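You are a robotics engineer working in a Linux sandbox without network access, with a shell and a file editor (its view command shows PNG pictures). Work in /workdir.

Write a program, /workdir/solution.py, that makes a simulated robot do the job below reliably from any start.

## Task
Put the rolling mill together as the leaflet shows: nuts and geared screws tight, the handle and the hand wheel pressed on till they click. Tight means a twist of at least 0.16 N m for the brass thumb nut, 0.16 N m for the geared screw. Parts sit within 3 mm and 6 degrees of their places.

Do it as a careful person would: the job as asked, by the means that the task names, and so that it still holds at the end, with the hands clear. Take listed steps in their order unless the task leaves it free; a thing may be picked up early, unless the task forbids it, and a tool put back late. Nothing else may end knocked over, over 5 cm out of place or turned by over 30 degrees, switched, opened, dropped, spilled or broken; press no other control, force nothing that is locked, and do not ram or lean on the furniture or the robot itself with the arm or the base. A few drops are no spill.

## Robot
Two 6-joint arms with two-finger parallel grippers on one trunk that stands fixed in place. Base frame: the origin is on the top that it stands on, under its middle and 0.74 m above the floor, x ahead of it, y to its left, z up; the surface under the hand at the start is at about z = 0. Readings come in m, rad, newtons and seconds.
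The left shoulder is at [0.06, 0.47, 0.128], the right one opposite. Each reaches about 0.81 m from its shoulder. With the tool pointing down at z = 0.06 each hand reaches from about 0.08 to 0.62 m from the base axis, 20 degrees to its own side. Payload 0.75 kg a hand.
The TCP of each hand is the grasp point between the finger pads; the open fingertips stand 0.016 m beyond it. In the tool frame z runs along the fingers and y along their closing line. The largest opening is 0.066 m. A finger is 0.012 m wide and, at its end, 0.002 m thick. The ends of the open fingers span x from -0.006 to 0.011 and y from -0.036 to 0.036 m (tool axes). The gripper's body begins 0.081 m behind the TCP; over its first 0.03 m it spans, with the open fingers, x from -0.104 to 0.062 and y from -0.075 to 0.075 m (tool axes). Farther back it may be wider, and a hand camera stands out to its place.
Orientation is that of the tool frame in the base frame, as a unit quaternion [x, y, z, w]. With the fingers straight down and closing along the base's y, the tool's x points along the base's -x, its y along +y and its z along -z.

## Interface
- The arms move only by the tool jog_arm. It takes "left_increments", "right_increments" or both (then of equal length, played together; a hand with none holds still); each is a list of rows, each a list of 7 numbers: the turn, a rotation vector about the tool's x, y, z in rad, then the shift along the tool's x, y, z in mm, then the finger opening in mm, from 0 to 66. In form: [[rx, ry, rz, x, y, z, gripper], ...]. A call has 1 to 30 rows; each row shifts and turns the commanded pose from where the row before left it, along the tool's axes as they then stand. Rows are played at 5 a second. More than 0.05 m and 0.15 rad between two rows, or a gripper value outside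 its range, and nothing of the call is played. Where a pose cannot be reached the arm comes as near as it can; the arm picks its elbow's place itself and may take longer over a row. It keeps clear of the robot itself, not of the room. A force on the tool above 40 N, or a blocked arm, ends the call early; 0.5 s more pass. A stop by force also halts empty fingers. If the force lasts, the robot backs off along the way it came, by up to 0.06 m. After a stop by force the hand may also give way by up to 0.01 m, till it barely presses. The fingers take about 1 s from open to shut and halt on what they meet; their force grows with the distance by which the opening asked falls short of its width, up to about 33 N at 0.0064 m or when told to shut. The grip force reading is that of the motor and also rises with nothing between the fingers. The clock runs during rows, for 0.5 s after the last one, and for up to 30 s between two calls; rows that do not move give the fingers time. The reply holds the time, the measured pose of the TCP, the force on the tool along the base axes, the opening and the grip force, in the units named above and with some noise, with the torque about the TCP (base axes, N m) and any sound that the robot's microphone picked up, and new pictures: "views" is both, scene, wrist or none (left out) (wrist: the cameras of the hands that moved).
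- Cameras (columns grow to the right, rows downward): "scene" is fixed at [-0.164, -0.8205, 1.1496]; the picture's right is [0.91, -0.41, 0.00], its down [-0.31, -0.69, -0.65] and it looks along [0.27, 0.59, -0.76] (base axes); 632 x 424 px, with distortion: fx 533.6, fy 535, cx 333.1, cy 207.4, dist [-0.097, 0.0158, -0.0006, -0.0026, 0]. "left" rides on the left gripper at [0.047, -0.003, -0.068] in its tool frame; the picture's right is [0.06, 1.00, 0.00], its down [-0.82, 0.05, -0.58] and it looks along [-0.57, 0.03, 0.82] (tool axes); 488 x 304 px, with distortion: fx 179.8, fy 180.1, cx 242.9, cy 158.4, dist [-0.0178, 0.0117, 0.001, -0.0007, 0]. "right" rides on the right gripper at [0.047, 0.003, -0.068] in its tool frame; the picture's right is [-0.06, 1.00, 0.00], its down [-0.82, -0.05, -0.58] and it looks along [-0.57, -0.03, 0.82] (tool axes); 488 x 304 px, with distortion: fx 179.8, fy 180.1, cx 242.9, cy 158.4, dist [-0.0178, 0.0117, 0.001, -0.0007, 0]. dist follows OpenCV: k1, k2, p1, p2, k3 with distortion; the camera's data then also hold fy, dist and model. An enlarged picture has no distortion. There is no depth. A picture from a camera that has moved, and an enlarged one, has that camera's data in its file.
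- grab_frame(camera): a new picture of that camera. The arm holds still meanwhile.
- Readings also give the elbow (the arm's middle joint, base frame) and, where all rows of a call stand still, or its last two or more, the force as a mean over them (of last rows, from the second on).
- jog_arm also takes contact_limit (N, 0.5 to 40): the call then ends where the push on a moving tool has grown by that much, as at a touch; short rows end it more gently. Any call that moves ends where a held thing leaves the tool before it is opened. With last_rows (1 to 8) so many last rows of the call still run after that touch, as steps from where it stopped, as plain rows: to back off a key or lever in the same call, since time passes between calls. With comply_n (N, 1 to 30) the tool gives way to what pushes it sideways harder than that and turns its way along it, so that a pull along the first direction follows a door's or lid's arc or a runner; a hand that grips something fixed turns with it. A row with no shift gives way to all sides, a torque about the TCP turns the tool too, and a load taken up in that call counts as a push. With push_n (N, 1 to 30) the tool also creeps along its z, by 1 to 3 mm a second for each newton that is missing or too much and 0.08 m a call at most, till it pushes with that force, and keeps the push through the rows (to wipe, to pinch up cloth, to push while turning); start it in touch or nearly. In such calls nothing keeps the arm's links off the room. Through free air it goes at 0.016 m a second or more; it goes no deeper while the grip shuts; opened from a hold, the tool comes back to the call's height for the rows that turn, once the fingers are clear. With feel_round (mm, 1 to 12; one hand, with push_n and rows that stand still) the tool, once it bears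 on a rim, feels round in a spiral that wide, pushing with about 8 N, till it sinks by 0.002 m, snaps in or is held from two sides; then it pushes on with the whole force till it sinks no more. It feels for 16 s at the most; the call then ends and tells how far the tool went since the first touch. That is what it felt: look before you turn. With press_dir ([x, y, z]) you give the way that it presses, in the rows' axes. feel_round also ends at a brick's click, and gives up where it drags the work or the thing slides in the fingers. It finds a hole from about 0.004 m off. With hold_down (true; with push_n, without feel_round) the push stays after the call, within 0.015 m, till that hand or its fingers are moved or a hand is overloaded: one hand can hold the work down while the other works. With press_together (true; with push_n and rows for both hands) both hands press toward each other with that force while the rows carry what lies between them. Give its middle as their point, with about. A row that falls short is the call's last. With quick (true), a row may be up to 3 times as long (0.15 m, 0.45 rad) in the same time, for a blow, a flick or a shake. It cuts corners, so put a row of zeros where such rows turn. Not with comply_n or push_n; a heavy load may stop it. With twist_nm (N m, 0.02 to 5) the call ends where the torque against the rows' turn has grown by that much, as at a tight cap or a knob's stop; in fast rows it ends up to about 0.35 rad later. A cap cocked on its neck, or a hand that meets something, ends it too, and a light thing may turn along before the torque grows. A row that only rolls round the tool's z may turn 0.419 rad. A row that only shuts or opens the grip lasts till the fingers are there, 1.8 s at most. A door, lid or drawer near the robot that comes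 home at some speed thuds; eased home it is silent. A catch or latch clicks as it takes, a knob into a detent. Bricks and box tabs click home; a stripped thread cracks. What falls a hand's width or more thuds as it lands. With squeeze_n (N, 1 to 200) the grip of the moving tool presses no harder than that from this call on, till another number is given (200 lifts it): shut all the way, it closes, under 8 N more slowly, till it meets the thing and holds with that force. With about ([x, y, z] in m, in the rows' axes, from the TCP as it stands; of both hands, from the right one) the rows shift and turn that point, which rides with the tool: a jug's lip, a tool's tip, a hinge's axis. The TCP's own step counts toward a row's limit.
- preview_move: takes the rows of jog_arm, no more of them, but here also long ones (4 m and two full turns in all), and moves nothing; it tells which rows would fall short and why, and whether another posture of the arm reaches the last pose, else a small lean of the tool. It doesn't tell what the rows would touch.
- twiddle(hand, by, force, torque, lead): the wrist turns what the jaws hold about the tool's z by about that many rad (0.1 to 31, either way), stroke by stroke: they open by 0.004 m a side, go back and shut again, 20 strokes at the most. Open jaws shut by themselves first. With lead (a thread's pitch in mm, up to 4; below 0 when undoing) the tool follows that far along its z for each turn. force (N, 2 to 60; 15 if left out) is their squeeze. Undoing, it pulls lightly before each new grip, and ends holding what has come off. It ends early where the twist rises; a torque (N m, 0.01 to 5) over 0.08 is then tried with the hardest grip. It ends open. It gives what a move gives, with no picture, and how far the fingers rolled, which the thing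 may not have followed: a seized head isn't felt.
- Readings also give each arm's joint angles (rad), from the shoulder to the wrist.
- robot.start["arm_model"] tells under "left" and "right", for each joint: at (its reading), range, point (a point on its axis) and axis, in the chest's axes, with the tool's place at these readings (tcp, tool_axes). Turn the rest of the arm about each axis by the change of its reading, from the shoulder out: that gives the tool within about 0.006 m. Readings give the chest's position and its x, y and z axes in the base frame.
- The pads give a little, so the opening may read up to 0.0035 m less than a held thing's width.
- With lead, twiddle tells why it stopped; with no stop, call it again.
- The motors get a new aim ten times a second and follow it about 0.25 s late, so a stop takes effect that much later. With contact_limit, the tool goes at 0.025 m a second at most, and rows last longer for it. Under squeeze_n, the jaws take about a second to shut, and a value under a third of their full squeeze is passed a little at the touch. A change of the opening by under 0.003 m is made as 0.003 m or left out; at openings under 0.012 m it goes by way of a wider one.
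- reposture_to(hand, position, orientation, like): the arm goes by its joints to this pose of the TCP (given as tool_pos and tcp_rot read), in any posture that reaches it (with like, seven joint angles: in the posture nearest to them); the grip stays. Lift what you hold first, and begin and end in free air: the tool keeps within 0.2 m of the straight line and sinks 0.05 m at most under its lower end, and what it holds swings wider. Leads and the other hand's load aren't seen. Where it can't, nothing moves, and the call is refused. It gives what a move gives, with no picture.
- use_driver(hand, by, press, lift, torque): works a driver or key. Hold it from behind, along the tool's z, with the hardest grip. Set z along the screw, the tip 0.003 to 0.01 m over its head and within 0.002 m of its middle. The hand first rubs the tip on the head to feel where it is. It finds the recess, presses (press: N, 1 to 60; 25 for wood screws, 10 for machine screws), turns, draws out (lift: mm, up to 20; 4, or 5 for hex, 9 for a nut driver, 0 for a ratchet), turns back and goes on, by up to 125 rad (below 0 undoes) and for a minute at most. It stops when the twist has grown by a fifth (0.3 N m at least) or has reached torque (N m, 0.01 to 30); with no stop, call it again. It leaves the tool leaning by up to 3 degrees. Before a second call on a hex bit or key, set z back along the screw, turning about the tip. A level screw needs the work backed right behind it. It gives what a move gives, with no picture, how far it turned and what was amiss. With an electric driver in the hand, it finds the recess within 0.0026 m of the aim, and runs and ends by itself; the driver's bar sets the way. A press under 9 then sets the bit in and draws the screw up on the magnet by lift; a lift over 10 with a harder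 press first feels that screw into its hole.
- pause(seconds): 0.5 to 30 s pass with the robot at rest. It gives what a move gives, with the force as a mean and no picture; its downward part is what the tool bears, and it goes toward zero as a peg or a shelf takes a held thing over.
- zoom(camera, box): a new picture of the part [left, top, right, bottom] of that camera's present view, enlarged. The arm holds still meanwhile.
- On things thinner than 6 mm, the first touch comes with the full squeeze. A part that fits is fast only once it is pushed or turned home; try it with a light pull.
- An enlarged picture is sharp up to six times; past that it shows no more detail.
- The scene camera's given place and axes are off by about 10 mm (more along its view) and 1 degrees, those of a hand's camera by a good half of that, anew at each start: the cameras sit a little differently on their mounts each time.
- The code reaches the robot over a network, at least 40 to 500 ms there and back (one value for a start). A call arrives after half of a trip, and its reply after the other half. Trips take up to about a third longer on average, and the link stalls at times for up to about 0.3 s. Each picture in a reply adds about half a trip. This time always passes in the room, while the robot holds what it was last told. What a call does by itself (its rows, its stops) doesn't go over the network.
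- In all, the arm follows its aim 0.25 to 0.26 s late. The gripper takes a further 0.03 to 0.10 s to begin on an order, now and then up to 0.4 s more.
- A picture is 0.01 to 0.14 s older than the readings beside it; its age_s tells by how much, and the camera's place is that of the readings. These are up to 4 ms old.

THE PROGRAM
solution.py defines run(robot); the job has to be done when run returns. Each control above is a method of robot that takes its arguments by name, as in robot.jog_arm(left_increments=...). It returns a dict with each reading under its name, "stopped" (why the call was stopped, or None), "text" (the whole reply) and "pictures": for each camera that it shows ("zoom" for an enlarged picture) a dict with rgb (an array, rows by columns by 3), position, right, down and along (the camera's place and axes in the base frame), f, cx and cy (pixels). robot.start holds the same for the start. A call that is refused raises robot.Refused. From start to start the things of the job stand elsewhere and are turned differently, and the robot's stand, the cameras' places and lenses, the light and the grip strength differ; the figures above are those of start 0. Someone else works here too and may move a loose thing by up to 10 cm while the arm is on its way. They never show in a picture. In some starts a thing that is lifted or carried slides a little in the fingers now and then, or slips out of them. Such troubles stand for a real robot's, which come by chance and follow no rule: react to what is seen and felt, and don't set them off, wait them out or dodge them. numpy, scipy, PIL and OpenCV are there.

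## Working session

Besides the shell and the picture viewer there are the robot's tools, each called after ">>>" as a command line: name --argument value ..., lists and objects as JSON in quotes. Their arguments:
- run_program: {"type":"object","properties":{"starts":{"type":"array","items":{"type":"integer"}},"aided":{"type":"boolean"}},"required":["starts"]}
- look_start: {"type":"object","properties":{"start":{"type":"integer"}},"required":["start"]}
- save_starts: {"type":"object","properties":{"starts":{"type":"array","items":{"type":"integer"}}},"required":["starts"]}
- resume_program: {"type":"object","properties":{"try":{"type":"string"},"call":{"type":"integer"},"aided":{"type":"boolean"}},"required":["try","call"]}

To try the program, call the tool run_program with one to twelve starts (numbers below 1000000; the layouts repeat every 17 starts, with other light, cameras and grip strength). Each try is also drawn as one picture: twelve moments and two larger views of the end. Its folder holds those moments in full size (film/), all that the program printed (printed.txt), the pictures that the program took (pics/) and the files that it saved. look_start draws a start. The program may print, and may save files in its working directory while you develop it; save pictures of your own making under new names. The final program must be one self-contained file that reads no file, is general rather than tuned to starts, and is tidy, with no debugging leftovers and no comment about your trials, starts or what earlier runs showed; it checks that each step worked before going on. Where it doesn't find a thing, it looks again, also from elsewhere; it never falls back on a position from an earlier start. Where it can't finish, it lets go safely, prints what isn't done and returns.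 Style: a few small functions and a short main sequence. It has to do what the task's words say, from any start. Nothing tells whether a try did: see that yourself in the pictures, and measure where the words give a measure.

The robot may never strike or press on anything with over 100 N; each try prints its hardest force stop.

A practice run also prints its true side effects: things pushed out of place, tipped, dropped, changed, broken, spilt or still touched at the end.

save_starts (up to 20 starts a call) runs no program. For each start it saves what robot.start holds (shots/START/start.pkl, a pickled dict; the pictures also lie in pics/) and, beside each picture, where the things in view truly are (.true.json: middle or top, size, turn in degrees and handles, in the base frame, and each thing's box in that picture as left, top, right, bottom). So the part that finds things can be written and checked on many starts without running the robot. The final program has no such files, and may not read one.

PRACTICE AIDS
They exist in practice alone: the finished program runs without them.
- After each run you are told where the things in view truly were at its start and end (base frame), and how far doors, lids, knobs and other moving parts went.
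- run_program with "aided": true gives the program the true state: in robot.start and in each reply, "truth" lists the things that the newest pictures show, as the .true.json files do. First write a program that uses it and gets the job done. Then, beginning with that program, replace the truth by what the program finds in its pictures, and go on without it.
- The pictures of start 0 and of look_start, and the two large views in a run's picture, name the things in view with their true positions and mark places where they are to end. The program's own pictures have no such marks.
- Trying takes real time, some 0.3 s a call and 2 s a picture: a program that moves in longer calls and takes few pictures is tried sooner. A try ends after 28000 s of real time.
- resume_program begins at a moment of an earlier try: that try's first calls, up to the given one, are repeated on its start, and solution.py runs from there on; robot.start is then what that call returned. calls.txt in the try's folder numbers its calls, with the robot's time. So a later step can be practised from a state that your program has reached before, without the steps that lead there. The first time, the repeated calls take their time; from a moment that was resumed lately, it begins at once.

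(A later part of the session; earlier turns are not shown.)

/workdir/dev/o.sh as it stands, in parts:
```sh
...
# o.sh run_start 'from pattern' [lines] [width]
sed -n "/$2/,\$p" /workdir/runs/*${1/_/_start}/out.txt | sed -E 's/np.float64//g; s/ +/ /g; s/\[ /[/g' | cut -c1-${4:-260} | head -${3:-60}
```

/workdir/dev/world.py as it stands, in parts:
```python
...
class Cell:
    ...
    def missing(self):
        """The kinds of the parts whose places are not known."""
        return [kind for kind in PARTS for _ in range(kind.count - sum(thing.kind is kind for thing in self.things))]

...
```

>>> run_program --starts '[20,21,22,23,25,26,27,28,29,31,33]' --aided true

```text
start 20: the program ran to its end; ended at 2307 s after 1151 calls; force stops 0; side effects: none; picture: runs/026_start20/film.png
truly, at the start (base frame, m): mill frame middle [0.304, 0.04, 0.073], turned -90.0 degrees; short bronze bearing middle [0.143, 0.056, 0.011], turned -2.0 degrees; tall bronze bearing middle [0.603, 0.382, 0.018], turned -173.0 degrees; black pressure block middle [0.199, 0.338, 0.015], turned -84.0 degrees; short bronze bearing middle [0.168, -0.026, 0.011], turned -30.0 degrees; tall bronze bearing middle [0.39, 0.464, 0.015], turned -85.0 degrees; black pressure block middle [0.47, 0.032, 0.009], turned 51.0 degrees; plain roller middle [0.377, 0.284, 0.032], turned 180.0 degrees; grooved roller middle [0.439, 0.297, 0.032], turned 180.0 degrees; gear guard middle [0.271, 0.395, 0.058], turned -90.0 degrees; feed table middle [0.421, -0.289, 0.042], turned 83.0 degrees; red bridge middle [0.429, -0.175, 0.03], turned -90.0 degrees; mill washer middle [0.278, -0.215, 0.018], turned -90.0 degrees; mill washer middle [0.236, -0.215, 0.018], turned -90.0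 degrees; brass gear middle [0.243, -0.141, 0.024], turned -46.0 degrees; geared screw middle [0.386, -0.404, 0.026], turned -13.0 degrees
truly, at the end (base frame, m): mill frame middle [0.303, 0.04, 0.073], turned -90.0 degrees; tall bronze bearing middle [0.303, -0.008, 0.074], turned -90.0 degrees; black pressure block middle [0.303, -0.008, 0.1], turned 90.0 degrees; short bronze bearing middle [0.303, -0.008, 0.045], turned 90.0 degrees; tall bronze bearing middle [0.304, 0.089, 0.074], turned -90.0 degrees; black pressure block middle [0.303, 0.089, 0.1], turned 90.0 degrees; plain roller middle [0.303, 0.033, 0.057], turned -1.0 degrees; grooved roller middle [0.303, 0.048, 0.09], turned 0.0 degrees; gear guard middle [0.303, 0.114, 0.063], turned -89.0 degrees; feed table middle [0.261, 0.04, 0.047], turned -89.0 degrees; red bridge middle [0.304, 0.04, 0.139], turned -90.0 degrees; mill washer middle [0.33, -0.008, 0.129], turned 120.0 degrees; brass gear middle [0.304, 0.04, 0.165], turned -43.0 degrees; geared screw middle [0.304, -0.008, 0.136], turned -13.0 degrees; brass thumb nut middle [0.277, 0.088, 0.137], turned -13.0 degrees; geared screw middle [0.304, 0.088, 0.136], turned -130.0 degrees

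start 21: the program ran to its end; ended at 1555 s after 611 calls; force stops 0; side effects: none; picture: runs/026_start21/film.png
truly, at the start (base frame, m): mill frame middle [0.318, -0.011, 0.073], turned -87.0 degrees; short bronze bearing middle [0.189, 0.006, 0.011], turned 175.0 degrees; tall bronze bearing middle [0.523, 0.285, 0.018], turned -22.0 degrees; black pressure block middle [0.461, 0.074, 0.009], turned -126.0 degrees; short bronze bearing middle [0.438, -0.02, 0.011], turned -103.0 degrees; tall bronze bearing middle [0.106, 0.028, 0.018], turned 87.0 degrees; plain roller middle [0.383, 0.254, 0.032], turned -180.0 degrees; grooved roller middle [0.445, 0.267, 0.032], turned -180.0 degrees; gear guard middle [0.276, 0.363, 0.058], turned -90.0 degrees; feed table middle [0.577, -0.306, 0.033], turned 28.0 degrees; red bridge middle [0.429, -0.225, 0.03], turned -90.0 degrees; mill washer middle [0.278, -0.265, 0.018], turned -90.0 degrees; brass gear middle [0.119, -0.233, 0.015], turned 7.0 degrees; brass thumb nut middle [0.426, -0.099, 0.007], turned 145.0 degrees; geared screw middle [0.246, -0.458, 0.026], turned 105.0 degrees; brass thumb nut middle [0.406, -0.499, 0.007], turned -135.0 degrees
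truly, at the end (base frame, m): mill frame middle [0.318, -0.011, 0.073], turned -87.0 degrees; short bronze bearing middle [0.315, 0.037, 0.045], turned 93.0 degrees; tall bronze bearing middle [0.321, -0.059, 0.074], turned 94.0 degrees; black pressure block middle [0.315, 0.038, 0.1], turned -87.0 degrees; short bronze bearing middle [0.321, -0.059, 0.045], turned -87.0 degrees; tall bronze bearing middle [0.315, 0.038, 0.074], turned 93.0 degrees; black pressure block middle [0.321, -0.059, 0.106], turned -87.0 degrees; plain roller middle [0.318, -0.018, 0.057], turned -177.0 degrees; grooved roller middle [0.317, -0.003, 0.09], turned -177.0 degrees; gear guard middle [0.314, 0.063, 0.063], turned -86.0 degrees; feed table middle [0.276, -0.013, 0.047], turned -87.0 degrees; red bridge middle [0.429, -0.226, 0.03], turned -90.0 degrees; mill washer middle [0.278, -0.265, 0.018], turned -90.0 degrees; mill washer middle [0.236, -0.265, 0.018], turned -90.0 degrees; brass gear middle [0.119, -0.233, 0.015], turned 7.0 degrees; brass thumb nut middle [0.426, -0.099, 0.007], turned 145.0 degrees

start 22: the program ran to its end; ended at 2879 s after 1282 calls; force stops 0; side effects: mill low1 was dropped, not set down; mill table was dropped, not set down; mill high1 was dropped, not set down; mill plain was dropped, not set down; picture: runs/026_start22/film.png
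truly, at the start (base frame, m): mill frame middle [0.302, 0.031, 0.073], turned -94.0 degrees; short bronze bearing middle [0.431, 0.111, 0.011], turned 52.0 degrees; tall bronze bearing middle [0.294, 0.348, 0.027], turned 1.0 degrees; black pressure block middle [0.095, 0.248, 0.009], turned 1.0 degrees; short bronze bearing middle [0.215, 0.513, 0.011], turned 12.0 degrees; tall bronze bearing middle [0.347, 0.167, 0.023], turned 9.0 degrees; black pressure block middle [0.172, 0.131, 0.009], turned -99.0 degrees; plain roller middle [0.383, 0.304, 0.032], turned -180.0 degrees; grooved roller middle [0.445, 0.317, 0.032], turned -180.0 degrees; gear guard middle [0.276, 0.413, 0.058], turned -90.0 degrees; feed table middle [0.228, -0.381, 0.023], turned -105.0 degrees; red bridge middle [0.429, -0.175, 0.03], turned -90.0 degrees; mill washer middle [0.278, -0.215, 0.018], turned -90.0 degrees; mill washer middle [0.236, -0.215, 0.018], turned -90.0 degrees; brass gear middle [0.256, -0.41, 0.015], turned -58.0 degrees; brass thumb nut middle [0.149, 0.035, 0.007], turned -129.0 degrees
truly, at the end (base frame, m): mill frame middle [0.302, 0.031, 0.073], turned -94.0 degrees; short bronze bearing middle [0.305, 0.079, 0.045], turned -94.0 degrees; tall bronze bearing middle [0.299, -0.018, 0.074], turned -94.0 degrees; black pressure block middle [0.299, -0.017, 0.1], turned -94.0 degrees; short bronze bearing middle [0.299, -0.017, 0.045], turned -94.0 degrees; tall bronze bearing middle [0.306, 0.079, 0.074], turned 86.0 degrees; black pressure block middle [0.305, 0.079, 0.1], turned 86.0 degrees; plain roller middle [0.302, 0.026, 0.057], turned 176.0 degrees; grooved roller middle [0.303, 0.039, 0.09], turned 177.0 degrees; gear guard middle [0.308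, 0.105, 0.063], turned -94.0 degrees; feed table middle [0.26, 0.033, 0.047], turned -94.0 degrees; red bridge middle [0.302, 0.031, 0.139], turned -93.0 degrees; brass gear middle [0.302, 0.031, 0.165], turned -6.0 degrees; brass thumb nut middle [0.279, 0.081, 0.137], turned -106.0 degrees; geared screw middle [0.305, 0.078, 0.136], turned 52.0 degrees; brass thumb nut middle [0.073, -0.183, 0.007], turned 132.0 degrees
solution.py:1031: RuntimeWarning: Mean of empty slice.
  across = across.astype(int) if across.mean() > 0.05 else np.arange(len(angles)) % 2
  ret = ret.dtype.type(ret / rcount)

start 23: the program ran to its end; ended at 749 s after 381 calls; force stops 0; side effects: none; picture: runs/026_start23/film.png
truly, at the start (base frame, m): mill frame middle [0.295, 0.039, 0.073], turned -64.0 degrees; short bronze bearing middle [0.324, 0.526, 0.011], turned 91.0 degrees; tall bronze bearing middle [0.399, 0.462, 0.023], turned -39.0 degrees; short bronze bearing middle [0.192, 0.488, 0.011], turned -158.0 degrees; tall bronze bearing middle [0.296, 0.272, 0.027], turned 120.0 degrees; black pressure block middle [0.537, 0.33, 0.009], turned 87.0 degrees; plain roller middle [0.383, 0.304, 0.032], turned -180.0 degrees; grooved roller middle [0.445, 0.317, 0.032], turned -180.0 degrees; gear guard middle [0.276, 0.413, 0.058], turned -90.0 degrees; feed table middle [0.335, -0.421, 0.033], turned -170.0 degrees; red bridge middle [0.429, -0.175, 0.03], turned -90.0 degrees; mill washer middle [0.278, -0.215, 0.018], turned -90.0 degrees; mill washer middle [0.236, -0.215, 0.018], turned -90.0 degrees; brass gear middle [0.141, -0.334, 0.015], turned 125.0 degrees; brass thumb nut middle [0.444, 0.104, 0.007], turned 68.0 degrees; geared screw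 middle [0.512, -0.241, 0.026], turned 82.0 degrees
truly, at the end (base frame, m): mill frame middle [0.295, 0.039, 0.073], turned -64.0 degrees; short bronze bearing middle [0.316, -0.005, 0.045], turned 116.0 degrees; tall bronze bearing middle [0.399, 0.462, 0.023], turned -39.0 degrees; black pressure block middle [0.034, 0.139, 0.009], turned 157.0 degrees; short bronze bearing middle [0.275, 0.082, 0.045], turned 116.0 degrees; tall bronze bearing middle [0.296, 0.272, 0.027], turned 120.0 degrees; black pressure block middle [0.537, 0.33, 0.009], turned 87.0 degrees; plain roller middle [0.414, 0.305, 0.025], turned 0.0 degrees; grooved roller middle [0.445, 0.317, 0.032], turned -180.0 degrees; gear guard middle [0.262, 0.105, 0.063], turned -65.0 degrees; feed table middle [0.258, 0.02, 0.047], turned 116.0 degrees; red bridge middle [0.429, -0.175, 0.03], turned -90.0 degrees; mill washer middle [0.278, -0.215, 0.018], turned -90.0 degrees; mill washer middle [0.236, -0.215, 0.018], turned -90.0 degrees; brass gear middle [0.141, -0.334, 0.015], turned 125.0 degrees; brass thumb nut middle [0.444, 0.104, 0.007], turned 68.0 degrees
solution.py:1031: RuntimeWarning: Mean of empty slice.
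  across = across.astype(int) if across.mean() > 0.05 else np.arange(len(angles)) % 2
  ret = ret.dtype.type(ret / rcount)

start 25: the program ran to its end; ended at 2410 s after 950 calls; force stops 0; side effects: none; picture: runs/026_start25/film.png
truly, at the start (base frame, m): mill frame middle [0.3, 0.004, 0.073], turned -88.0 degrees; short bronze bearing middle [0.27, 0.144, 0.02], turned -57.0 degrees; tall bronze bearing middle [0.461, 0.127, 0.027], turned 91.0 degrees; black pressure block middle [0.129, 0.173, 0.009], turned 84.0 degrees; short bronze bearing middle [0.167, 0.344, 0.011], turned -170.0 degrees; tall bronze bearing middle [0.521, 0.304, 0.018], turned 62.0 degrees; black pressure block middle [0.273, 0.272, 0.018], turned 16.0 degrees; plain roller middle [0.383, 0.253, 0.032], turned 180.0 degrees; grooved roller middle [0.445, 0.266, 0.032], turned 180.0 degrees; gear guard middle [0.276, 0.363, 0.058], turned -90.0 degrees; feed table middle [0.121, -0.334, 0.033], turned -141.0 degrees; red bridge middle [0.542, -0.309, 0.021], turned 113.0 degrees; mill washer middle [0.278, -0.265, 0.018], turned -90.0 degrees; mill washer middle [0.236, -0.265, 0.018], turned -90.0 degrees; brass gear middle [0.45, -0.123, 0.02], turned -125.0 degrees; brass thumb nut middle [0.396, -0.362, 0.016], turned -112.0 degrees
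truly, at the end (base frame, m): mill frame middle [0.299, 0.003, 0.073], turned -88.0 degrees; short bronze bearing middle [0.297, 0.052, 0.045], turned -88.0 degrees; tall bronze bearing middle [0.298, 0.052, 0.074], turned 92.0 degrees; short bronze bearing middle [0.301, -0.045, 0.045], turned 92.0 degrees; tall bronze bearing middle [0.301, -0.045, 0.074], turned 92.0 degrees; black pressure block middle [0.301, -0.045, 0.1], turned -88.0 degrees; plain roller middle [0.299, -0.004, 0.057], turned 1.0 degrees; grooved roller middle [0.299, 0.009, 0.09], turned -178.0 degrees; gear guard middle [0.297, 0.078, 0.063], turned -88.0 degrees; feed table middle [0.258, 0.003, 0.047], turned -88.0 degrees; red bridge middle [0.299, 0.004, 0.139], turned 92.0 degrees; mill washer middle [0.272, 0.051, 0.129], turned -32.0 degrees; mill washer middle [0.316, -0.103, 0.001], turned -58.0 degrees; brass gear middle [0.299, 0.004, 0.165], turned -110.0 degrees; brass thumb nut middle [0.396, -0.362, 0.016], turned -112.0 degrees; geared screw middle [0.298, 0.052, 0.136], turned 122.0 degrees

start 26: the program ran to its end; ended at 3036 s after 1394 calls; force stops 1, the hardest at 40 N; side effects: none; picture: runs/026_start26/film.png
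truly, at the start (base frame, m): mill frame middle [0.311, 0.046, 0.073], turned -90.0 degrees; short bronze bearing middle [0.193, -0.018, 0.011], turned 145.0 degrees; tall bronze bearing middle [0.425, 0.429, 0.027], turned 73.0 degrees; black pressure block middle [0.412, 0.075, 0.009], turned 130.0 degrees; short bronze bearing middle [0.205, 0.125, 0.011], turned 173.0 degrees; tall bronze bearing middle [0.422, 0.0, 0.018], turned 84.0 degrees; black pressure block middle [0.277, 0.529, 0.009], turned -3.0 degrees; plain roller middle [0.383, 0.304, 0.032], turned -180.0 degrees; grooved roller middle [0.445, 0.317, 0.032], turned -180.0 degrees; gear guard middle [0.276, 0.413, 0.058], turned -90.0 degrees; feed table middle [0.575, -0.252, 0.033], turned -31.0 degrees; red bridge middle [0.429, -0.175, 0.03], turned -90.0 degrees; mill washer middle [0.278, -0.215, 0.018], turned -90.0 degrees; mill washer middle [0.236, -0.215, 0.018], turned -90.0 degrees; brass gear middle [0.521, -0.325, 0.015], turned 177.0 degrees; brass thumb nut middle [0.412, -0.054, 0.007], turned -43.0 degrees
truly, at the end (base frame, m): mill frame middle [0.311, 0.047, 0.073], turned -91.0 degrees; tall bronze bearing middle [0.31, -0.001, 0.074], turned 89.0 degrees; black pressure block middle [0.311, 0.095, 0.1], turned 90.0 degrees; short bronze bearing middle [0.31, 0.0, 0.045], turned -90.0 degrees; tall bronze bearing middle [0.312, 0.096, 0.074], turned -91.0 degrees; plain roller middle [0.311, 0.042, 0.057], turned 180.0 degrees; grooved roller middle [0.311, 0.053, 0.09], turned 180.0 degrees; gear guard middle [0.311, 0.121, 0.063], turned -90.0 degrees; feed table middle [0.268, 0.047, 0.047], turned -90.0 degrees; red bridge middle [0.311, 0.047, 0.139], turned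 -91.0 degrees; mill washer middle [0.286, -0.199, 0.01], turned -83.0 degrees; mill washer middle [0.285, 0.095, 0.129], turned -56.0 degrees; brass gear middle [0.31, 0.047, 0.165], turned -143.0 degrees; brass thumb nut middle [0.11, 0.044, 0.011], turned 180.0 degrees; geared screw middle [0.312, 0.095, 0.136], turned 44.0 degrees; brass thumb nut middle [0.467, -0.048, 0.007], turned 103.0 degrees

start 27: the program ran to its end; ended at 795 s after 398 calls; force stops 0; side effects: none; picture: runs/026_start27/film.png
truly, at the start (base frame, m): mill frame middle [0.327, 0.057, 0.073], turned -89.0 degrees; short bronze bearing middle [0.433, 0.178, 0.02], turned 152.0 degrees; tall bronze bearing middle [0.141, 0.198, 0.018], turned -101.0 degrees; black pressure block middle [0.213, 0.208, 0.018], turned -65.0 degrees; short bronze bearing middle [0.189, 0.499, 0.011], turned -159.0 degrees; tall bronze bearing middle [0.313, 0.263, 0.027], turned 153.0 degrees; black pressure block middle [0.341, 0.518, 0.009], turned 123.0 degrees; plain roller middle [0.383, 0.304, 0.032], turned -180.0 degrees; grooved roller middle [0.445, 0.317, 0.032], turned -180.0 degrees; gear guard middle [0.276, 0.413, 0.058], turned -90.0 degrees; feed table middle [0.517, -0.399, 0.033], turned 129.0 degrees; red bridge middle [0.429, -0.175, 0.03], turned -90.0 degrees; mill washer middle [0.278, -0.215, 0.018], turned -90.0 degrees; mill washer middle [0.236, -0.215, 0.018], turned -90.0 degrees; brass gear middle [0.343, -0.453, 0.015], turned -109.0 degrees; brass thumb nut middle [0.415, -0.043, 0.007], turned 127.0 degrees
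truly, at the end (base frame, m): mill frame middle [0.327, 0.057, 0.073], turned -89.0 degrees; short bronze bearing middle [0.515, 0.169, 0.015], turned 27.0 degrees; tall bronze bearing middle [0.141, 0.198, 0.018], turned -101.0 degrees; black pressure block middle [0.213, 0.208, 0.018], turned -65.0 degrees; short bronze bearing middle [0.326, 0.105, 0.045], turned -89.0 degrees; tall bronze bearing middle [0.313, 0.263, 0.027], turned 153.0 degrees; black pressure block middle [0.341, 0.518, 0.009], turned 123.0 degrees; plain roller middle [0.383, 0.304, 0.032], turned -180.0 degrees; grooved roller middle [0.445, 0.317, 0.032], turned -180.0 degrees; gear guard middle [0.326, 0.132, 0.063], turned -89.0 degrees; feed table middle [0.286, 0.057, 0.047], turned -88.0 degrees; red bridge middle [0.429, -0.175, 0.03], turned -90.0 degrees; mill washer middle [0.278, -0.215, 0.018], turned -90.0 degrees; mill washer middle [0.236, -0.215, 0.018], turned -90.0 degrees; brass gear middle [0.343, -0.453, 0.015], turned -109.0 degrees; brass thumb nut middle [0.415, -0.043, 0.007], turned 127.0 degrees

start 28: the program ran to its end; ended at 2508 s after 1146 calls; force stops 0; side effects: none; picture: runs/026_start28/film.png
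truly, at the start (base frame, m): mill frame middle [0.293, 0.056, 0.073], turned -91.0 degrees; short bronze bearing middle [0.301, 0.272, 0.02], turned 96.0 degrees; tall bronze bearing middle [0.184, 0.398, 0.023], turned 67.0 degrees; black pressure block middle [0.248, 0.347, 0.018], turned -178.0 degrees; short bronze bearing middle [0.191, 0.205, 0.016], turned -146.0 degrees; tall bronze bearing middle [0.588, 0.294, 0.018], turned 100.0 degrees; black pressure block middle [0.397, 0.479, 0.014], turned 37.0 degrees; plain roller middle [0.378, 0.316, 0.032], turned -178.0 degrees; grooved roller middle [0.439, 0.331, 0.032], turned -178.0 degrees; gear guard middle [0.268, 0.423, 0.058], turned -88.0 degrees; feed table middle [0.457, -0.245, 0.042], turned 18.0 degrees; red bridge middle [0.435, 0.043, 0.021], turned -120.0 degrees; mill washer middle [0.278, -0.215, 0.018], turned -90.0 degrees; mill washer middle [0.236, -0.215, 0.018], turned -90.0 degrees; brass gear middle [0.369, -0.296, 0.024], turned -73.0 degrees; brass thumb nut middle [0.172, 0.017, 0.007], turned 130.0 degrees
truly, at the end (base frame, m): mill frame middle [0.293, 0.056, 0.073], turned -91.0 degrees; short bronze bearing middle [0.292, 0.008, 0.045], turned 89.0 degrees; tall bronze bearing middle [0.294, 0.105, 0.074], turned 89.0 degrees; black pressure block middle [0.294, 0.104, 0.1], turned -91.0 degrees; short bronze bearing middle [0.295, 0.105, 0.045], turned 89.0 degrees; tall bronze bearing middle [0.292, 0.008, 0.074], turned 88.0 degrees; black pressure block middle [0.292, 0.008, 0.1], turned 88.0 degrees; plain roller middle [0.293, 0.049, 0.057], turned -2.0 degrees; grooved roller middle [0.294, 0.063, 0.09], turned 178.0 degrees; gear guard middle [0.295, 0.131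, 0.063], turned -91.0 degrees; feed table middle [0.251, 0.057, 0.047], turned 89.0 degrees; red bridge middle [0.294, 0.056, 0.139], turned -91.0 degrees; mill washer middle [0.269, 0.105, 0.129], turned -150.0 degrees; mill washer middle [0.318, 0.007, 0.129], turned -70.0 degrees; brass gear middle [0.294, 0.056, 0.165], turned -37.0 degrees; brass thumb nut middle [0.269, 0.105, 0.137], turned 169.0 degrees

start 29: the program ran to its end; ended at 3048 s after 1160 calls; force stops 0; side effects: none; picture: runs/026_start29/film.png
truly, at the start (base frame, m): mill frame middle [0.299, 0.044, 0.073], turned -88.0 degrees; short bronze bearing middle [0.16, 0.033, 0.011], turned -144.0 degrees; tall bronze bearing middle [0.468, 0.159, 0.023], turned 1.0 degrees; black pressure block middle [0.296, 0.231, 0.018], turned -112.0 degrees; short bronze bearing middle [0.243, 0.504, 0.011], turned -21.0 degrees; tall bronze bearing middle [0.13, 0.297, 0.018], turned -23.0 degrees; black pressure block middle [0.105, 0.164, 0.009], turned -118.0 degrees; plain roller middle [0.388, 0.305, 0.032], turned 180.0 degrees; grooved roller middle [0.45, 0.318, 0.032], turned 180.0 degrees; gear guard middle [0.281, 0.414, 0.058], turned -90.0 degrees; feed table middle [0.414, -0.161, 0.042], turned -1.0 degrees; red bridge middle [0.57, -0.269, 0.021], turned -136.0 degrees; mill washer middle [0.278, -0.215, 0.018], turned -90.0 degrees; brass gear middle [0.092, -0.124, 0.015], turned 154.0 degrees; brass thumb nut middle [0.396, -0.286, 0.016], turned 26.0 degrees; geared screw middle [0.295, -0.066, 0.021], turned -96.0 degrees
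truly, at the end (base frame, m): mill frame middle [0.268, 0.018, 0.073], turned -83.0 degrees; short bronze bearing middle [0.263, 0.067, 0.045], turned 97.0 degrees; tall bronze bearing middle [0.274, -0.03, 0.052], turned 98.0 degrees; black pressure block middle [0.296, 0.231, 0.018], turned -112.0 degrees; short bronze bearing middle [0.133, -0.001, 0.011], turned -180.0 degrees; tall bronze bearing middle [0.13, 0.297, 0.018], turned -23.0 degrees; black pressure block middle [0.105, 0.164, 0.009], turned -118.0 degrees; plain roller middle [0.266, 0.013, 0.066], turned -160.0 degrees; grooved roller middle [0.45, 0.318, 0.032], turned 180.0 degrees; gear guard middle [0.331, 0.109, 0.019], turned -170.0 degrees; feed table middle [0.411, -0.244, 0.025], turned -2.0 degrees; red bridge middle [0.57, -0.269, 0.021], turned -136.0 degrees; mill washer middle [0.278, -0.215, 0.018], turned -90.0 degrees; mill washer middle [0.236, -0.215, 0.018], turned -90.0 degrees; brass gear middle [0.092, -0.124, 0.015], turned 154.0 degrees; brass thumb nut middle [0.394, -0.29, 0.016], turned 25.0 degrees
solution.py:1031: RuntimeWarning: Mean of empty slice.
  across = across.astype(int) if across.mean() > 0.05 else np.arange(len(angles)) % 2
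  ret = ret.dtype.type(ret / rcount)

start 31: the program ran to its end; ended at 3106 s after 1673 calls; force stops 0; side effects: none; picture: runs/026_start31/film.png
truly, at the start (base frame, m): mill frame middle [0.304, 0.04, 0.073], turned -90.0 degrees; short bronze bearing middle [0.097, 0.267, 0.011], turned 103.0 degrees; tall bronze bearing middle [0.438, 0.424, 0.027], turned 66.0 degrees; black pressure block middle [0.472, 0.19, 0.018], turned 11.0 degrees; short bronze bearing middle [0.416, 0.054, 0.011], turned 75.0 degrees; tall bronze bearing middle [0.154, 0.192, 0.018], turned 127.0 degrees; black pressure block middle [0.191, 0.112, 0.009], turned -60.0 degrees; plain roller middle [0.399, 0.303, 0.032], turned 178.0 degrees; grooved roller middle [0.461, 0.315, 0.032], turned 178.0 degrees; gear guard middle [0.295, 0.416, 0.058], turned -92.0 degrees; feed table middle [0.567, -0.25, 0.033], turned -95.0 degrees; red bridge middle [0.429, -0.175, 0.03], turned -90.0 degrees; mill washer middle [0.278, -0.215, 0.018], turned -90.0 degrees; mill washer middle [0.236, -0.215, 0.018], turned -90.0 degrees; brass gear middle [0.141, -0.201, 0.015], turned 96.0 degrees; brass thumb nut middle [0.181, 0.006, 0.007], turned 53.0 degrees
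truly, at the end (base frame, m): mill frame middle [0.304, 0.04, 0.073], turned -91.0 degrees; short bronze bearing middle [0.304, -0.008, 0.045], turned -90.0 degrees; tall bronze bearing middle [0.304, -0.009, 0.074], turned 89.0 degrees; black pressure block middle [0.304, -0.008, 0.1], turned 90.0 degrees; short bronze bearing middle [0.304, 0.088, 0.045], turned -90.0 degrees; plain roller middle [0.305, 0.034, 0.057], turned 180.0 degrees; grooved roller middle [0.305, 0.047, 0.09], turned 179.0 degrees; gear guard middle [0.306, 0.114, 0.063], turned -91.0 degrees; feed table middle [0.263, 0.04, 0.047], turned -91.0 degrees; red bridge middle [0.304, 0.039, 0.139], turned -91.0 degrees; brass gear middle [0.304, 0.04, 0.165], turned -163.0 degrees; brass thumb nut middle [0.279, 0.088, 0.137], turned -24.0 degrees; geared screw middle [0.413, -0.192, 0.035], turned 170.0 degrees; brass thumb nut middle [0.33, -0.009, 0.137], turned 55.0 degrees; geared screw middle [0.224, 0.033, 0.015], turned 18.0 degrees; black tee handle middle [0.25, -0.731, 0.013], turned -26.0 degrees

start 33: the program ran to its end; ended at 776 s after 385 calls; force stops 0; side effects: none; picture: runs/026_start33/film.png
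truly, at the start (base frame, m): mill frame middle [0.309, 0.018, 0.073], turned -91.0 degrees; short bronze bearing middle [0.156, 0.049, 0.011], turned -126.0 degrees; tall bronze bearing middle [0.325, 0.507, 0.018], turned -13.0 degrees; black pressure block middle [0.245, 0.489, 0.009], turned -52.0 degrees; short bronze bearing middle [0.26, 0.222, 0.02], turned 33.0 degrees; tall bronze bearing middle [0.427, 0.412, 0.027], turned -172.0 degrees; black pressure block middle [0.042, 0.277, 0.009], turned -111.0 degrees; plain roller middle [0.4, 0.282, 0.032], turned -178.0 degrees; grooved roller middle [0.462, 0.297, 0.032], turned -178.0 degrees; gear guard middle [0.29, 0.388, 0.058], turned -88.0 degrees; feed table middle [0.115, -0.096, 0.033], turned 91.0 degrees; red bridge middle [0.429, -0.175, 0.03], turned -90.0 degrees; mill washer middle [0.278, -0.215, 0.018], turned -90.0 degrees; mill washer middle [0.236, -0.215, 0.018], turned -90.0 degrees; brass gear middle [0.362, -0.374, 0.022], turned -145.0 degrees; brass thumb nut middle [0.184, -0.004, 0.007], turned -170.0 degrees
truly, at the end (base frame, m): mill frame middle [0.309, 0.018, 0.073], turned -91.0 degrees; short bronze bearing middle [0.31, 0.066, 0.045], turned 90.0 degrees; tall bronze bearing middle [0.309, -0.031, 0.074], turned -91.0 degrees; black pressure block middle [0.245, 0.489, 0.009], turned -52.0 degrees; short bronze bearing middle [0.309, -0.03, 0.045], turned 89.0 degrees; tall bronze bearing middle [0.311, 0.066, 0.074], turned -91.0 degrees; black pressure block middle [0.042, 0.277, 0.009], turned -111.0 degrees; plain roller middle [0.309, 0.011, 0.057], turned 179.0 degrees; grooved roller middle [0.461, 0.267, 0.048], turned -179.0 degrees; gear guard middle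 [0.311, 0.092, 0.063], turned -91.0 degrees; feed table middle [0.267, 0.019, 0.047], turned -91.0 degrees; red bridge middle [0.429, -0.175, 0.03], turned -90.0 degrees; mill washer middle [0.278, -0.215, 0.018], turned -90.0 degrees; mill washer middle [0.236, -0.215, 0.018], turned -90.0 degrees; brass gear middle [0.362, -0.374, 0.022], turned -145.0 degrees; brass thumb nut middle [0.184, -0.004, 0.007], turned -170.0 degrees
solution.py:1031: RuntimeWarning: Mean of empty slice.
  across = across.astype(int) if across.mean() > 0.05 else np.arange(len(angles)) % 2
  ret = ret.dtype.type(ret / rcount)
```

```bash
cd /workdir/runs; for n in 20 21 22 23 25 26; do echo "== $n"; grep -E "DROPPED|FAILED|MISHAP|END|no plan|none known|Trace|Error|search [0-9]|survey" 026_start$n/out.txt | grep -v "slipped out" | sed -E 's/np.float64//g; s/ +/ /g; s/\[ /[/g; s/\.0,/,/g; s/\.0\]/]/g' | sed -E 's/(DROPPED[^]]*\]).*/\1/; s/(survey [0-9]+).*(missing.*)/\1 \2/' | cut -c1-150 | awk '!s[substr($0,index($0,"]"))]++' | head -42; done
```

```text
== 20
[39 75s v12] DROPPED short bearing 15 26 [282. -8. 227.]
[45 86s v14] search 0 [('short bearing', [215, -25, 15], (0.85), 90)]
[130 259s v41] MISHAP the tall bearing is not there [124. 238. 102.]
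[136 273s v43] search 0 [('tall bearing', [53, 208, 17], (0.89), 0)]
[270 505s v92] search 0 [('feed table', [413, -282, 25], (0.83), 75)]
[272 516s v93] MISHAP the feed table is not there [372. -288. 118.]
[278 527s v95] search 0 [('feed table', [413, -282, 25], (0.78), 76)]
[280 539s v96] MISHAP the feed table is not there [372. -289. 117.]
[286 550s v98] search 0 [('feed table', [413, -282, 25], (0.79), 76)]
[340 659s v114] DROPPED gear guard 6 19 [326. 280. 215.]
[346 670s v116] search 0 [('gear guard', [308, 336, 57], (0.68), 0)]
[445 880s v146] DROPPED washer 18 34 [301. -10. 249.]
[451 893s v148] search 0 [('washer', [326, -74, 1], (1.0), 0)]
[467 934s v152] search 0 [('washer', [236, -216, 19], (0.92), 0)]
[493 980s v160] MISHAP the washer is not there [229. -216. 97.]
[499 989s v162] search 0 [('washer', [320, -80, 2], (0.83), 18)]
[499 989s v162] no plan washer [320. -80. 2.] 18
[503 1020s v164] search 0 [('washer', [320, -77, 1], (1.0), 0)]
[537 1091s v174] DROPPED thumb nut 7 31 [153. -170. 161.]
[543 1102s v176] search 0 [('thumb nut', [202, -243, 10], (0.85), 26)]
[747 1489s v200] DROPPED geared screw 16 29 [351. -30. 283.]
[753 1503s v202] search 0 [('geared screw', [388, -72, 17], (0.62), 66)]
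[951 1903s v227] DROPPED brass gear 5 25 [246. -146. 223.]
[957 1913s v229] search 0 [('brass gear', [250, -140, 24], (0.84), 0)]
[992 1978s v240] DROPPED handle 11 28 [284. -160. 219.]
[998 1988s v242] search 0 [('handle', [269, -139, 18], (0.95), 90)]
[1045 2078s v261] MISHAP the handle is not in the mill
[1086 2151s v277] FAILED 18
[1100 2180s v280] DROPPED hand wheel 11 26 [315. -210. 224.]
[1106 2192s v282] search 0 [('hand wheel', [269, -328, 32], (0.88), 180)]
[1151 2307s v294] END 0 0
== 21
[39 77s v12] DROPPED short bearing 3 21 [433. -23. 217.]
[45 87s v14] search 0 [('short bearing', [436, -21, 11], (0.94), 0)]
[205 398s v71] MISHAP the hand does not get to the pressure block [213. 474. 39.]
[209 403s v72] search 0 [('pressure block', [202, 479, 9], (0.96), 0)]
[221 429s v75] DROPPED pressure block 22 40 [256. 165. 249.]
[227 439s v77] search 0 [('pressure block', [260, 250, 18], (0.8), 0)]
[253 489s v88] no plan pressure block [319. -62. 106.] 1
[258 519s v90] search 0 [('pressure block', [261, 96, 13], (0.74), 27)]
[266 580s v92] MISHAP the pressure block is not where it was [280. 98. 59.]
[272 593s v94] search 0 []
[277 633s v96] search 1 [('pressure block', [417, -91, 33], (0.61), 105)]
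[280 674s v97] MISHAP the pressure block is not there [402. -131. 111.]
[286 687s v99] search 0 [('pressure block', [283, -260, 40], (0.71), 117)]
[288 719s v100] MISHAP the pressure block is not there [301. -212. 95.]
[299 764s v104] search 1 [('pressure block', [274, -98, 39], (0.65), 83)]
[301 798s v105] MISHAP the pressure block is not there [266. -109. 105.]
[307 810s v107] search 0 [('pressure block', [406, 32, 28], (0.97), 81)]
[310 848s v108] MISHAP the pressure block is not there [419. 39. 107.]
[316 860s v110] search 0 [('pressure block', [394, -140, 29], (0.71), 44)]
[319 893s v111] MISHAP the pressure block is not there [400. -172. 107.]
[330 944s v115] search 1 []
[392 1076s v145] survey 1 missing ['pressure block']
[452 1192s v174] survey 2 missing ['pressure block']
[514 1312s v204] survey 3 missing ['pressure block']
[514 1312s v204] none known
[514 1312s v204] FAILED 7
[527 1365s v207] DROPPED feed table 7 54 [566. -285. 270.]
[533 1375s v209] search 0 [('feed table', [644, -445, 33], (0.69), 179)]
[553 1431s v214] MISHAP the feed table is not there [440. 73. 88.]
[559 1444s v216] search 0 [('feed table', [443, -3, 16], (0.86), 76)]
[611 1554s v234] END 0 0
== 22
[40 75s v12] DROPPED short bearing 16 39 [363. 324. 234.]
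[46 83s v14] search 0 [('short bearing', [333, 401, 20], (0.91), 0)]
[97 185s v30] DROPPED plain roller 9 22 [385. 226. 197.]
[103 196s v32] search 0 []
[108 219s v34] search 1 []
[169 319s v64] survey 1 missing []
[298 592s v110] DROPPED pressure block 11 21 [268. 90. 226.]
[304 600s v112] search 0 [('pressure block', [209, 111, 9], (0.8), 0)]
[331 657s v123] MISHAP the pressure block is not where it was [92. 252. 52.]
[337 670s v125] search 0 [('pressure block', [42, 194, 9], (0.83), 0)]
[376 761s v137] DROPPED feed table 24 70 [190. -296. 136.]
[382 772s v139] search 0 [('feed table', [142, -276, 16], (0.81), 76)]
[470 932s v169] DROPPED washer 25 33 [274. 79. 222.]
[481 951s v175] MISHAP the washer is not in the mill [265. 77. 206.]
[488 966s v177] search 0 [('washer', [349, 113, 23], (0.78), 75)]
[490 983s v178] MISHAP the washer is not there [399. 108. 86.]
[496 992s v180] search 0 [('washer', [353, 124, 1], (0.71), 0)]
[496 992s v180] no plan washer [353. 124. 1.] 0
[500 1018s v182] search 0 [('washer', [353, 122, 6], (0.8), 16)]
[502 1038s v183] MISHAP the washer is not there [362. 148. 84.]
[508 1051s v185] search 0 [('washer', [218, 6, 1], (0.58), 0)]
[510 1072s v186] MISHAP the washer is not there [201. -24. 79.]
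[516 1085s v188] search 0 [('washer', [317, -63, 1], (0.63), 0)]
[516 1085s v188] no plan washer [317. -63. 1.] 0
[521 1122s v190] search 0 [('washer', [348, -55, 1], (0.76), 0)]
[523 1140s v191] MISHAP the washer is not there [386. -76. 73.]
[529 1150s v193] search 0 [('washer', [504, -21, 1], (1.0), 0)]
[531 1159s v194] MISHAP the washer is not there [491. -35. 86.]
[537 1168s v196] search 0 [('washer', [531, 239, -2], (0.84), 16)]
[560 1209s v204] no plan washer [531. 239. -2.] 16
[565 1230s v206] search 0 [('washer', [698, 140, 1], (1.0), 0)]
[565 1230s v206] no plan washer [698. 140. 1.] 0
[630 1320s v238] survey 2 missing []
[633 1359s v239] MISHAP the washer is not there [152. -323. 60.]
[640 1379s v241] search 0 [('washer', [212, -314, 10], (0.76), 77)]
[643 1403s v242] MISHAP the washer is not there [146. -313. 64.]
[649 1415s v244] search 0 [('washer', [160, -414, 10], (0.88), 68)]
[652 1438s v245] MISHAP the washer is not there [219. -395. 67.]
[658 1453s v247] search 0 [('washer', [159, -418, 8], (0.84), 89)]
[658 1453s v247] no plan washer [159. -418. 8.] 89
[662 1476s v249] search 0 [('washer', [240, -427, 10], (0.79), 77)]
[664 1489s v250] MISHAP the washer is not there [268. -406. 79.]
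== 23
[9 19s v2] MISHAP the hand does not get to the short bearing [210. 492. 44.]
[15 29s v4] search 0 [('short bearing', [197, 487, 11], (0.88), 0)]
[29 58s v8] search 0 [('short bearing', [198, 487, 11], (0.87), 0)]
[82 164s v24] DROPPED short bearing 23 28 [335. 8. 193.]
[88 175s v26] search 0 [('short bearing', [398, 90, 11], (0.85), 0)]
[124 236s v38] DROPPED plain roller 8 28 [387. 268. 233.]
[130 246s v40] search 0 [('plain roller', [416, 301, 25], (0.69), 90)]
[130 246s v40] no plan plain roller [416. 301. 25.] 90
[134 258s v42] search 0 [('plain roller', [416, 301, 25], (0.72), 90)]
[138 268s v44] search 0 [('plain roller', [416, 301, 24], (0.76), 91)]
[138 268s v44] no plan plain roller [416. 301. 24.] 91
[142 285s v46] search 0 []
[147 309s v48] search 1 []
[208 409s v78] survey 1 missing ['plain roller']
[270 520s v108] survey 2 missing ['plain roller']
[332 633s v138] survey 3 missing ['plain roller']
[332 633s v138] none known
[332 633s v138] FAILED 2
[381 749s v156] END 0 0
== 25
[83 174s v30] DROPPED tall bearing 8 15 [397. 83. 193.]
[89 188s v32] search 0 [('tall bearing', [461, 127, 26], (0.93), 0)]
[215 448s v80] DROPPED feed table 5 29 [113. -319. 257.]
[221 464s v82] search 0 [('feed table', [125, -322, 33], (0.81), 0)]
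[304 648s v111] DROPPED washer 13 30 [312. -119. 247.]
[310 660s v113] search 0 [('washer', [304, -182, 10], (0.96), 0)]
[346 740s v124] DROPPED washer 18 25 [324. -67. 190.]
[352 752s v126] search 0 [('washer', [315, -102, 1], (1.0), 0)]
[352 752s v126] no plan washer [315. -102. 1.] 0
[364 834s v132] search 0 [('washer', [315, -102, 1], (0.99), 0)]
[372 888s v136] search 0 [('washer', [350, -84, 4], (0.88), 1)]
[374 910s v137] MISHAP the washer is not there [382. -112. 77.]
[380 922s v139] search 0 [('washer', [215, 38, 1], (0.67), 0)]
[382 940s v140] MISHAP the washer is not there [194. 53. 79.]
[389 960s v142] search 0 [('washer', [352, 91, 4], (0.97), 22)]
[389 960s v142] no plan washer [352. 91. 4.] 22
[393 996s v144] search 0 [('washer', [344, 95, 1], (0.78), 0)]
[400 1022s v146] MISHAP the fingers missed the washer [362. 112. 17.]
[406 1035s v148] search 0 [('washer', [344, 95, 1], (0.89), 0)]
[408 1054s v149] MISHAP the washer is not there [373. 129. 73.]
[414 1066s v151] search 0 [('washer', [344, 94, 1], (0.78), 0)]
[421 1095s v153] MISHAP the fingers missed the washer [361. 113. 17.]
[423 1098s v153] FAILED 12
[434 1125s v156] DROPPED thumb nut 22 28 [271. 50. 220.]
[445 1147s v162] MISHAP the thumb nut is not in the mill [249. 56. 240.]
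[451 1160s v164] search 0 []
[456 1180s v166] search 1 [('thumb nut', [293, -116, 7], (0.65), 0)]
[459 1195s v167] MISHAP the thumb nut is not there [307. -133. 84.]
[465 1207s v169] search 0 [('thumb nut', [202, -133, 13], (0.66), 115)]
[467 1219s v170] no plan thumb nut [199. -135. 10.] 91
[471 1236s v172] search 0 [('thumb nut', [227, -249, 23], (0.65), 115)]
[473 1248s v173] MISHAP the thumb nut is not there [226. -213. 89.]
[479 1262s v175] search 0 [('thumb nut', [202, -136, 7], (0.71), 0)]
[486 1279s v177] MISHAP the fingers missed the thumb nut [201. -134. 20.]
[492 1292s v179] search 0 [('thumb nut', [420, -138, 26], (0.69), 115)]
[497 1314s v181] MISHAP the thumb nut is not where it was [400. -176. 46.]
[508 1349s v185] search 1 [('thumb nut', [248, -243, 21], (0.71), 123)]
[510 1364s v186] MISHAP the thumb nut is not there [249. -196. 99.]
[516 1378s v188] search 0 [('thumb nut', [202, -134, 11], (0.78), 84)]
[561 1476s v200] FAILED 13
[743 1878s v223] DROPPED brass gear 7 20 [439. -112. 223.]
[749 1894s v225] search 0 [('brass gear', [456, -113, 15], (0.81), 0)]
== 26
[14 24s v3] DROPPED short bearing 5 37 [216. 108. 230.]
[20 34s v5] search 0 [('short bearing', [216, 109, 11], (0.86), 0)]
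[24 45s v7] MISHAP the short bearing is not where it was [213. 88. 44.]
[30 58s v9] search 0 [('short bearing', [131, 105, 11], (0.95), 0)]
[68 132s v21] DROPPED short bearing 24 28 [316. -4. 191.]
[79 150s v27] MISHAP the short bearing is not in the mill [329. -54. 129.]
[85 166s v29] search 0 [('short bearing', [206, -45, 11], (0.88), 0)]
[145 275s v50] DROPPED tall bearing 4 22 [428. -2. 233.]
[152 289s v52] search 0 [('tall bearing', [421, -6, 17], (0.89), 0)]
[274 525s v95] DROPPED pressure block 5 29 [287. 524. 182.]
[280 535s v97] search 0 [('pressure block', [285, 527, 9], (0.8), 1)]
[341 643s v118] DROPPED gear guard 5 19 [332. 313. 210.]
[347 654s v120] search 0 [('gear guard', [314, 424, 19], (0.85), 90)]
[348 666s v120] MISHAP the left arm was stopped: stopped in row 30 (left hand): the force on the tool passed its limit at 40 N (the readings are from 
[354 677s v122] search 0 [('gear guard', [314, 427, 19], (0.73), 91)]
[370 712s v126] search 0 [('gear guard', [315, 429, 19], (0.75), 90)]
[448 852s v151] DROPPED washer 5 36 [275. -214. 221.]
[454 862s v153] search 0 [('washer', [237, -216, 17], (1.0), 0)]
[477 905s v161] MISHAP the washer is not there [230. -219. 96.]
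[483 914s v163] search 0 [('washer', [287, -200, 10], (0.94), 0)]
[483 914s v163] no plan washer [287. -200. 10.] 0
[487 936s v165] search 0 [('washer', [287, -201, 10], (1.0), 0)]
[487 936s v165] no plan washer [287. -201. 10.] 0
[503 1019s v173] search 0 []
[508 1037s v175] search 1 [('washer', [350, -381, 9], (0.78), 54)]
[511 1062s v176] MISHAP the washer is not there [360. -438. 70.]
[517 1072s v178] search 0 [('washer', [251, -290, 10], (0.66), 0)]
[519 1083s v179] MISHAP the washer is not there [251. -286. 94.]
[530 1113s v183] search 1 [('washer', [112, -369, 9], (0.84), 62)]
[538 1140s v185] MISHAP the fingers missed the washer [118. -359. 19.]
[544 1154s v187] search 0 [('washer', [117, -380, 9], (0.82), 90)]
[546 1171s v188] MISHAP the washer is not there [156. -326. 62.]
[553 1191s v190] search 0 [('washer', [151, -415, 8], (0.84), 92)]
[553 1191s v190] no plan washer [151. -415. 8.] 92
[557 1217s v192] search 0 [('washer', [223, -369, 8], (0.79), 80)]
[566 1244s v194] MISHAP the hand does not get to the washer [219. -418. 50.]
[568 1247s v194] FAILED 12
[582 1276s v197] DROPPED thumb nut 16 33 [306. 74. 351.]
[588 1286s v199] search 0 [('thumb nut', [265, -27, 23], (0.6), 80)]
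[592 1316s v200] MISHAP the thumb nut is not there [215. -30. 83.]
[599 1331s v202] search 0 [('thumb nut', [383, -79, 10], (0.74), 26)]
[738 1554s v238] FAILED 13
```

```bash
cd /workdir/runs; cat > /workdir/dev/ov.sh <<'EOF'
#!/bin/bash
# ov.sh run_start [lines]
grep -E "DROPPED|FAILED|MISHAP|END|no plan|none known|Trace|Error|search [0-9]|survey" /workdir/runs/${1/_/_start}/out.txt | grep -v "slipped out" | sed -E 's/np.float64//g; s/ +/ /g; s/\[ /[/g; s/\.0,/,/g; s/\.0\]/]/g; s/^\[[0-9]+ [0-9]+s /[/' | sed -E 's/(DROPPED[^]]*\]).*/\1/; s/(survey [0-9]+).*(missing.*)/\1 \2/' | sed -E "s/\[\('[a-z ]+', //; s/MISHAP the/M/" | cut -c1-110 | head -${2:-40} | tail -n +${3:-1}
EOF
chmod +x /workdir/dev/ov.sh; for n in 27 28 29 31 33; do echo "== $n"; ../dev/ov.sh 026_$n 30; done; echo; for n in 20 22 25 26 28 31; do echo "== $n";  grep -E "handle turn|pressed.*True|FAILED" 026_start$n/out.txt | sed -E 's/ +/ /g' | cut -c1-100; done
```

```text
== 27
[v3] DROPPED short bearing 15 25 [340. 119. 222.]
[v5] search 0 []
[v7] search 1 []
[v37] survey 1 missing ['short bearing']
[v43] M short bearing is not where it was [226. 1. 49.]
[v45] search 0 [204, 86, 11], (0.84), 0)]
[v86] survey 2 missing ['short bearing']
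[v116] survey 3 missing ['short bearing']
[v146] survey 4 missing ['short bearing']
[v146] none known
[v146] FAILED 1
[v149] DROPPED feed table 8 31 [510. -372. 261.]
[v151] search 0 [489, -415, 16], (0.86), 75)]
[v169] END 0 0
== 28
[v39] DROPPED tall bearing 9 40 [545. 247. 303.]
[v41] search 0 [661, 503, 30], (0.92), 95)]
[v125] DROPPED thumb nut 9 16 [236. 67. 187.]
[v127] search 0 [226, -24, 7], (0.86), 0)]
[v140] DROPPED thumb nut 12 20 [280. -25. 192.]
[v142] search 0 [245, -56, 7], (0.92), 0)]
[v156] DROPPED geared screw 21 24 [300. 102. 221.]
[v162] M geared screw is not in the mill [299. 128. 238.]
[v164] search 0 [301, 165, 31], (0.78), 109)]
[v176] M geared screw is not in the mill [282. 120. 238.]
[v178] search 0 []
[v180] search 1 [246, -77, 19], (0.71), 88)]
[v181] M geared screw is not there [265. -82. 98.]
[v183] search 0 []
[v185] search 1 [461, -36, 49], (0.8), 117)]
[v186] M geared screw is not there [464. -112. 88.]
[v188] search 0 []
[v190] search 1 []
[v220] survey 1 missing ['geared screw']
[v259] survey 2 missing []
[v262] DROPPED geared screw 5 14 [100. -21. 58.]
[v264] search 0 [94, -50, 15], (0.6), 64)]
[v313] END 0 0
== 29
[v12] DROPPED short bearing 20 30 [379. 168. 232.]
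[v14] search 0 []
[v16] search 1 []
[v46] survey 1 missing []
[v50] no plan short bearing [125. 0. 11.] 180
[v52] search 0 [126, -0, 11], (0.74), 0)]
[v53] no plan short bearing [126. 1. 11.] 179
[v55] search 0 [126, -1, 11], (0.86), 180)]
[v55] no plan short bearing [126. -1. 11.] 180
[v57] search 0 [126, 0, 12], (0.87), 177)]
[v57] no plan short bearing [126. 0. 12.] 177
[v59] search 0 []
[v61] search 1 []
[v91] survey 2 missing ['short bearing']
[v121] survey 3 missing []
[v144] M plain roller has shifted in the fingers [291. 46. 95.]
[v146] search 0 []
[v148] search 1 []
[v178] survey 4 missing ['plain roller']
[v208] survey 5 missing ['plain roller']
[v238] survey 6 missing ['plain roller']
[v238] none known
[v238] FAILED 2
[v240] M feed table is not where it was [405. -144. 105.]
[v242] search 0 [402, -244, 25], (0.81), 76)]
[v243] M feed table is not there [405. -162. 95.]
[v245] search 0 [402, -244, 25], (0.69), 75)]
[v246] M feed table is not there [403. -161. 85.]
[v248] search 0 []
[v250] search 1 [402, -244, 22], (0.75), 76)]
== 31
[v40] DROPPED tall bearing 11 37 [173. 163. 230.]
[v42] search 0 [155, 181, 17], (0.82), 0)]
[v92] search 0 [554, -240, 16], (0.91), 76)]
[v133] DROPPED washer 4 24 [238. -196. 139.]
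[v135] search 0 [234, -197, 10], (1.0), 0)]
[v137] M fingers missed the washer [236. -191. 28.]
[v139] search 0 [234, -197, 10], (1.0), 0)]
[v141] M fingers missed the washer [236. -191. 28.]
[v143] search 0 [239, -197, 10], (1.0), 0)]
[v145] M fingers missed the washer [240. -193. 28.]
[v147] search 0 [239, -197, 10], (1.0), 0)]
[v149] M fingers missed the washer [240. -191. 29.]
[v151] search 0 [239, -197, 10], (0.99), 0)]
[v153] M fingers missed the washer [240. -193. 29.]
[v155] search 0 [239, -197, 10], (0.99), 0)]
[v157] M fingers missed the washer [240. -191. 28.]
[v159] search 0 [239, -197, 10], (1.0), 0)]
[v179] DROPPED thumb nut 5 14 [390. -46. 185.]
[v181] search 0 [365, -54, 7], (0.95), 0)]
[v197] DROPPED geared screw 25 30 [300. 86. 248.]
[v203] M geared screw is not in the mill [276. 51. 249.]
[v205] search 0 []
[v207] search 1 []
[v237] survey 1 missing ['geared screw']
[v238] M geared screw is not there [392. -300. 123.]
[v240] search 0 [407, -193, 35], (0.82), 180)]
[v240] no plan geared screw [407. -193. 35.] 180
[v242] search 0 [407, -192, 35], (0.79), 180)]
[v242] no plan geared screw [407. -192. 35.] 180
[v244] search 0 [407, -192, 35], (0.8), 179)]
== 33
[v49] DROPPED grooved roller 9 18 [413. 161. 194.]
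[v51] search 0 []
[v53] search 1 [283, 36, 80], (0.95), 163)]
[v53] no plan grooved roller [283. 36. 80.] 163
[v55] search 0 []
[v57] search 1 []
[v87] survey 1 missing ['grooved roller']
[v117] survey 2 missing ['grooved roller']
[v147] survey 3 missing ['grooved roller']
[v147] none known
[v147] FAILED 5
[v165] END 0 0

== 20
[1033 2058s v253] pressed 20 [303.63 38.21 213.97] [ 1. -1. 21.9] True
[1086 2151s v277] FAILED 18
[1143 2292s v292] pressed 16 [304.1 -41.62 66.79] [ -4.3 -19.6 0.6] True
== 22
[702 1625s v264] FAILED 12
[1173 2650s v410] FAILED 16
[1244 2806s v433] handle turn 0.6 0.86 0.49
[1250 2819s v433] pressed 24 [298.7 30.97 212.91] [ 0.2 1.6 26.3] True
[1274 2865s v441] pressed 16 [293.36 -48.28 66.03] [ -3.1 -15.8 -1.3] True
== 25
[423 1098s v153] FAILED 12
[561 1476s v200] FAILED 13
[850 2177s v256] handle turn -0.7 0.82 0.46
[856 2193s v256] pressed 24 [297.82 0.14 213.75] [ 0.6 -2.7 28.1] True
[915 2342s v272] pressed 20 [299.43 -78.13 66.87] [ -4.1 -22.8 2.2] True
[942 2394s v280] pressed 20 [298.76 -78.39 67.5 ] [ -4.9 -24.5 2.4] True
== 26
[568 1247s v194] FAILED 12
[738 1554s v238] FAILED 13
[1058 2239s v357] FAILED 16
[1111 2367s v375] handle turn 1.0 0.88 0.51
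[1116 2378s v375] pressed 20 [312.26 42.76 213.69] [ 2.1 -0.2 22.2] True
[1392 3002s v495] FAILED 19
== 28
[1075 2366s v294] handle turn -5.4 0.83 0.53
[1082 2377s v296] handle turn -0.0 0.82 0.57
[1089 2393s v296] pressed 24 [296.83 52.36 213.33] [-1. 1.5 26. ] True
[1112 2444s v303] pressed 20 [292.11 -26.03 65.85] [ -4.5 -24.2 0.4] True
[1138 2492s v311] pressed 20 [291.51 -26.19 67.44] [ -4.8 -25.4 1.3] True
== 31
[1275 2213s v340] FAILED 15
[1461 2544s v430] FAILED 16
```

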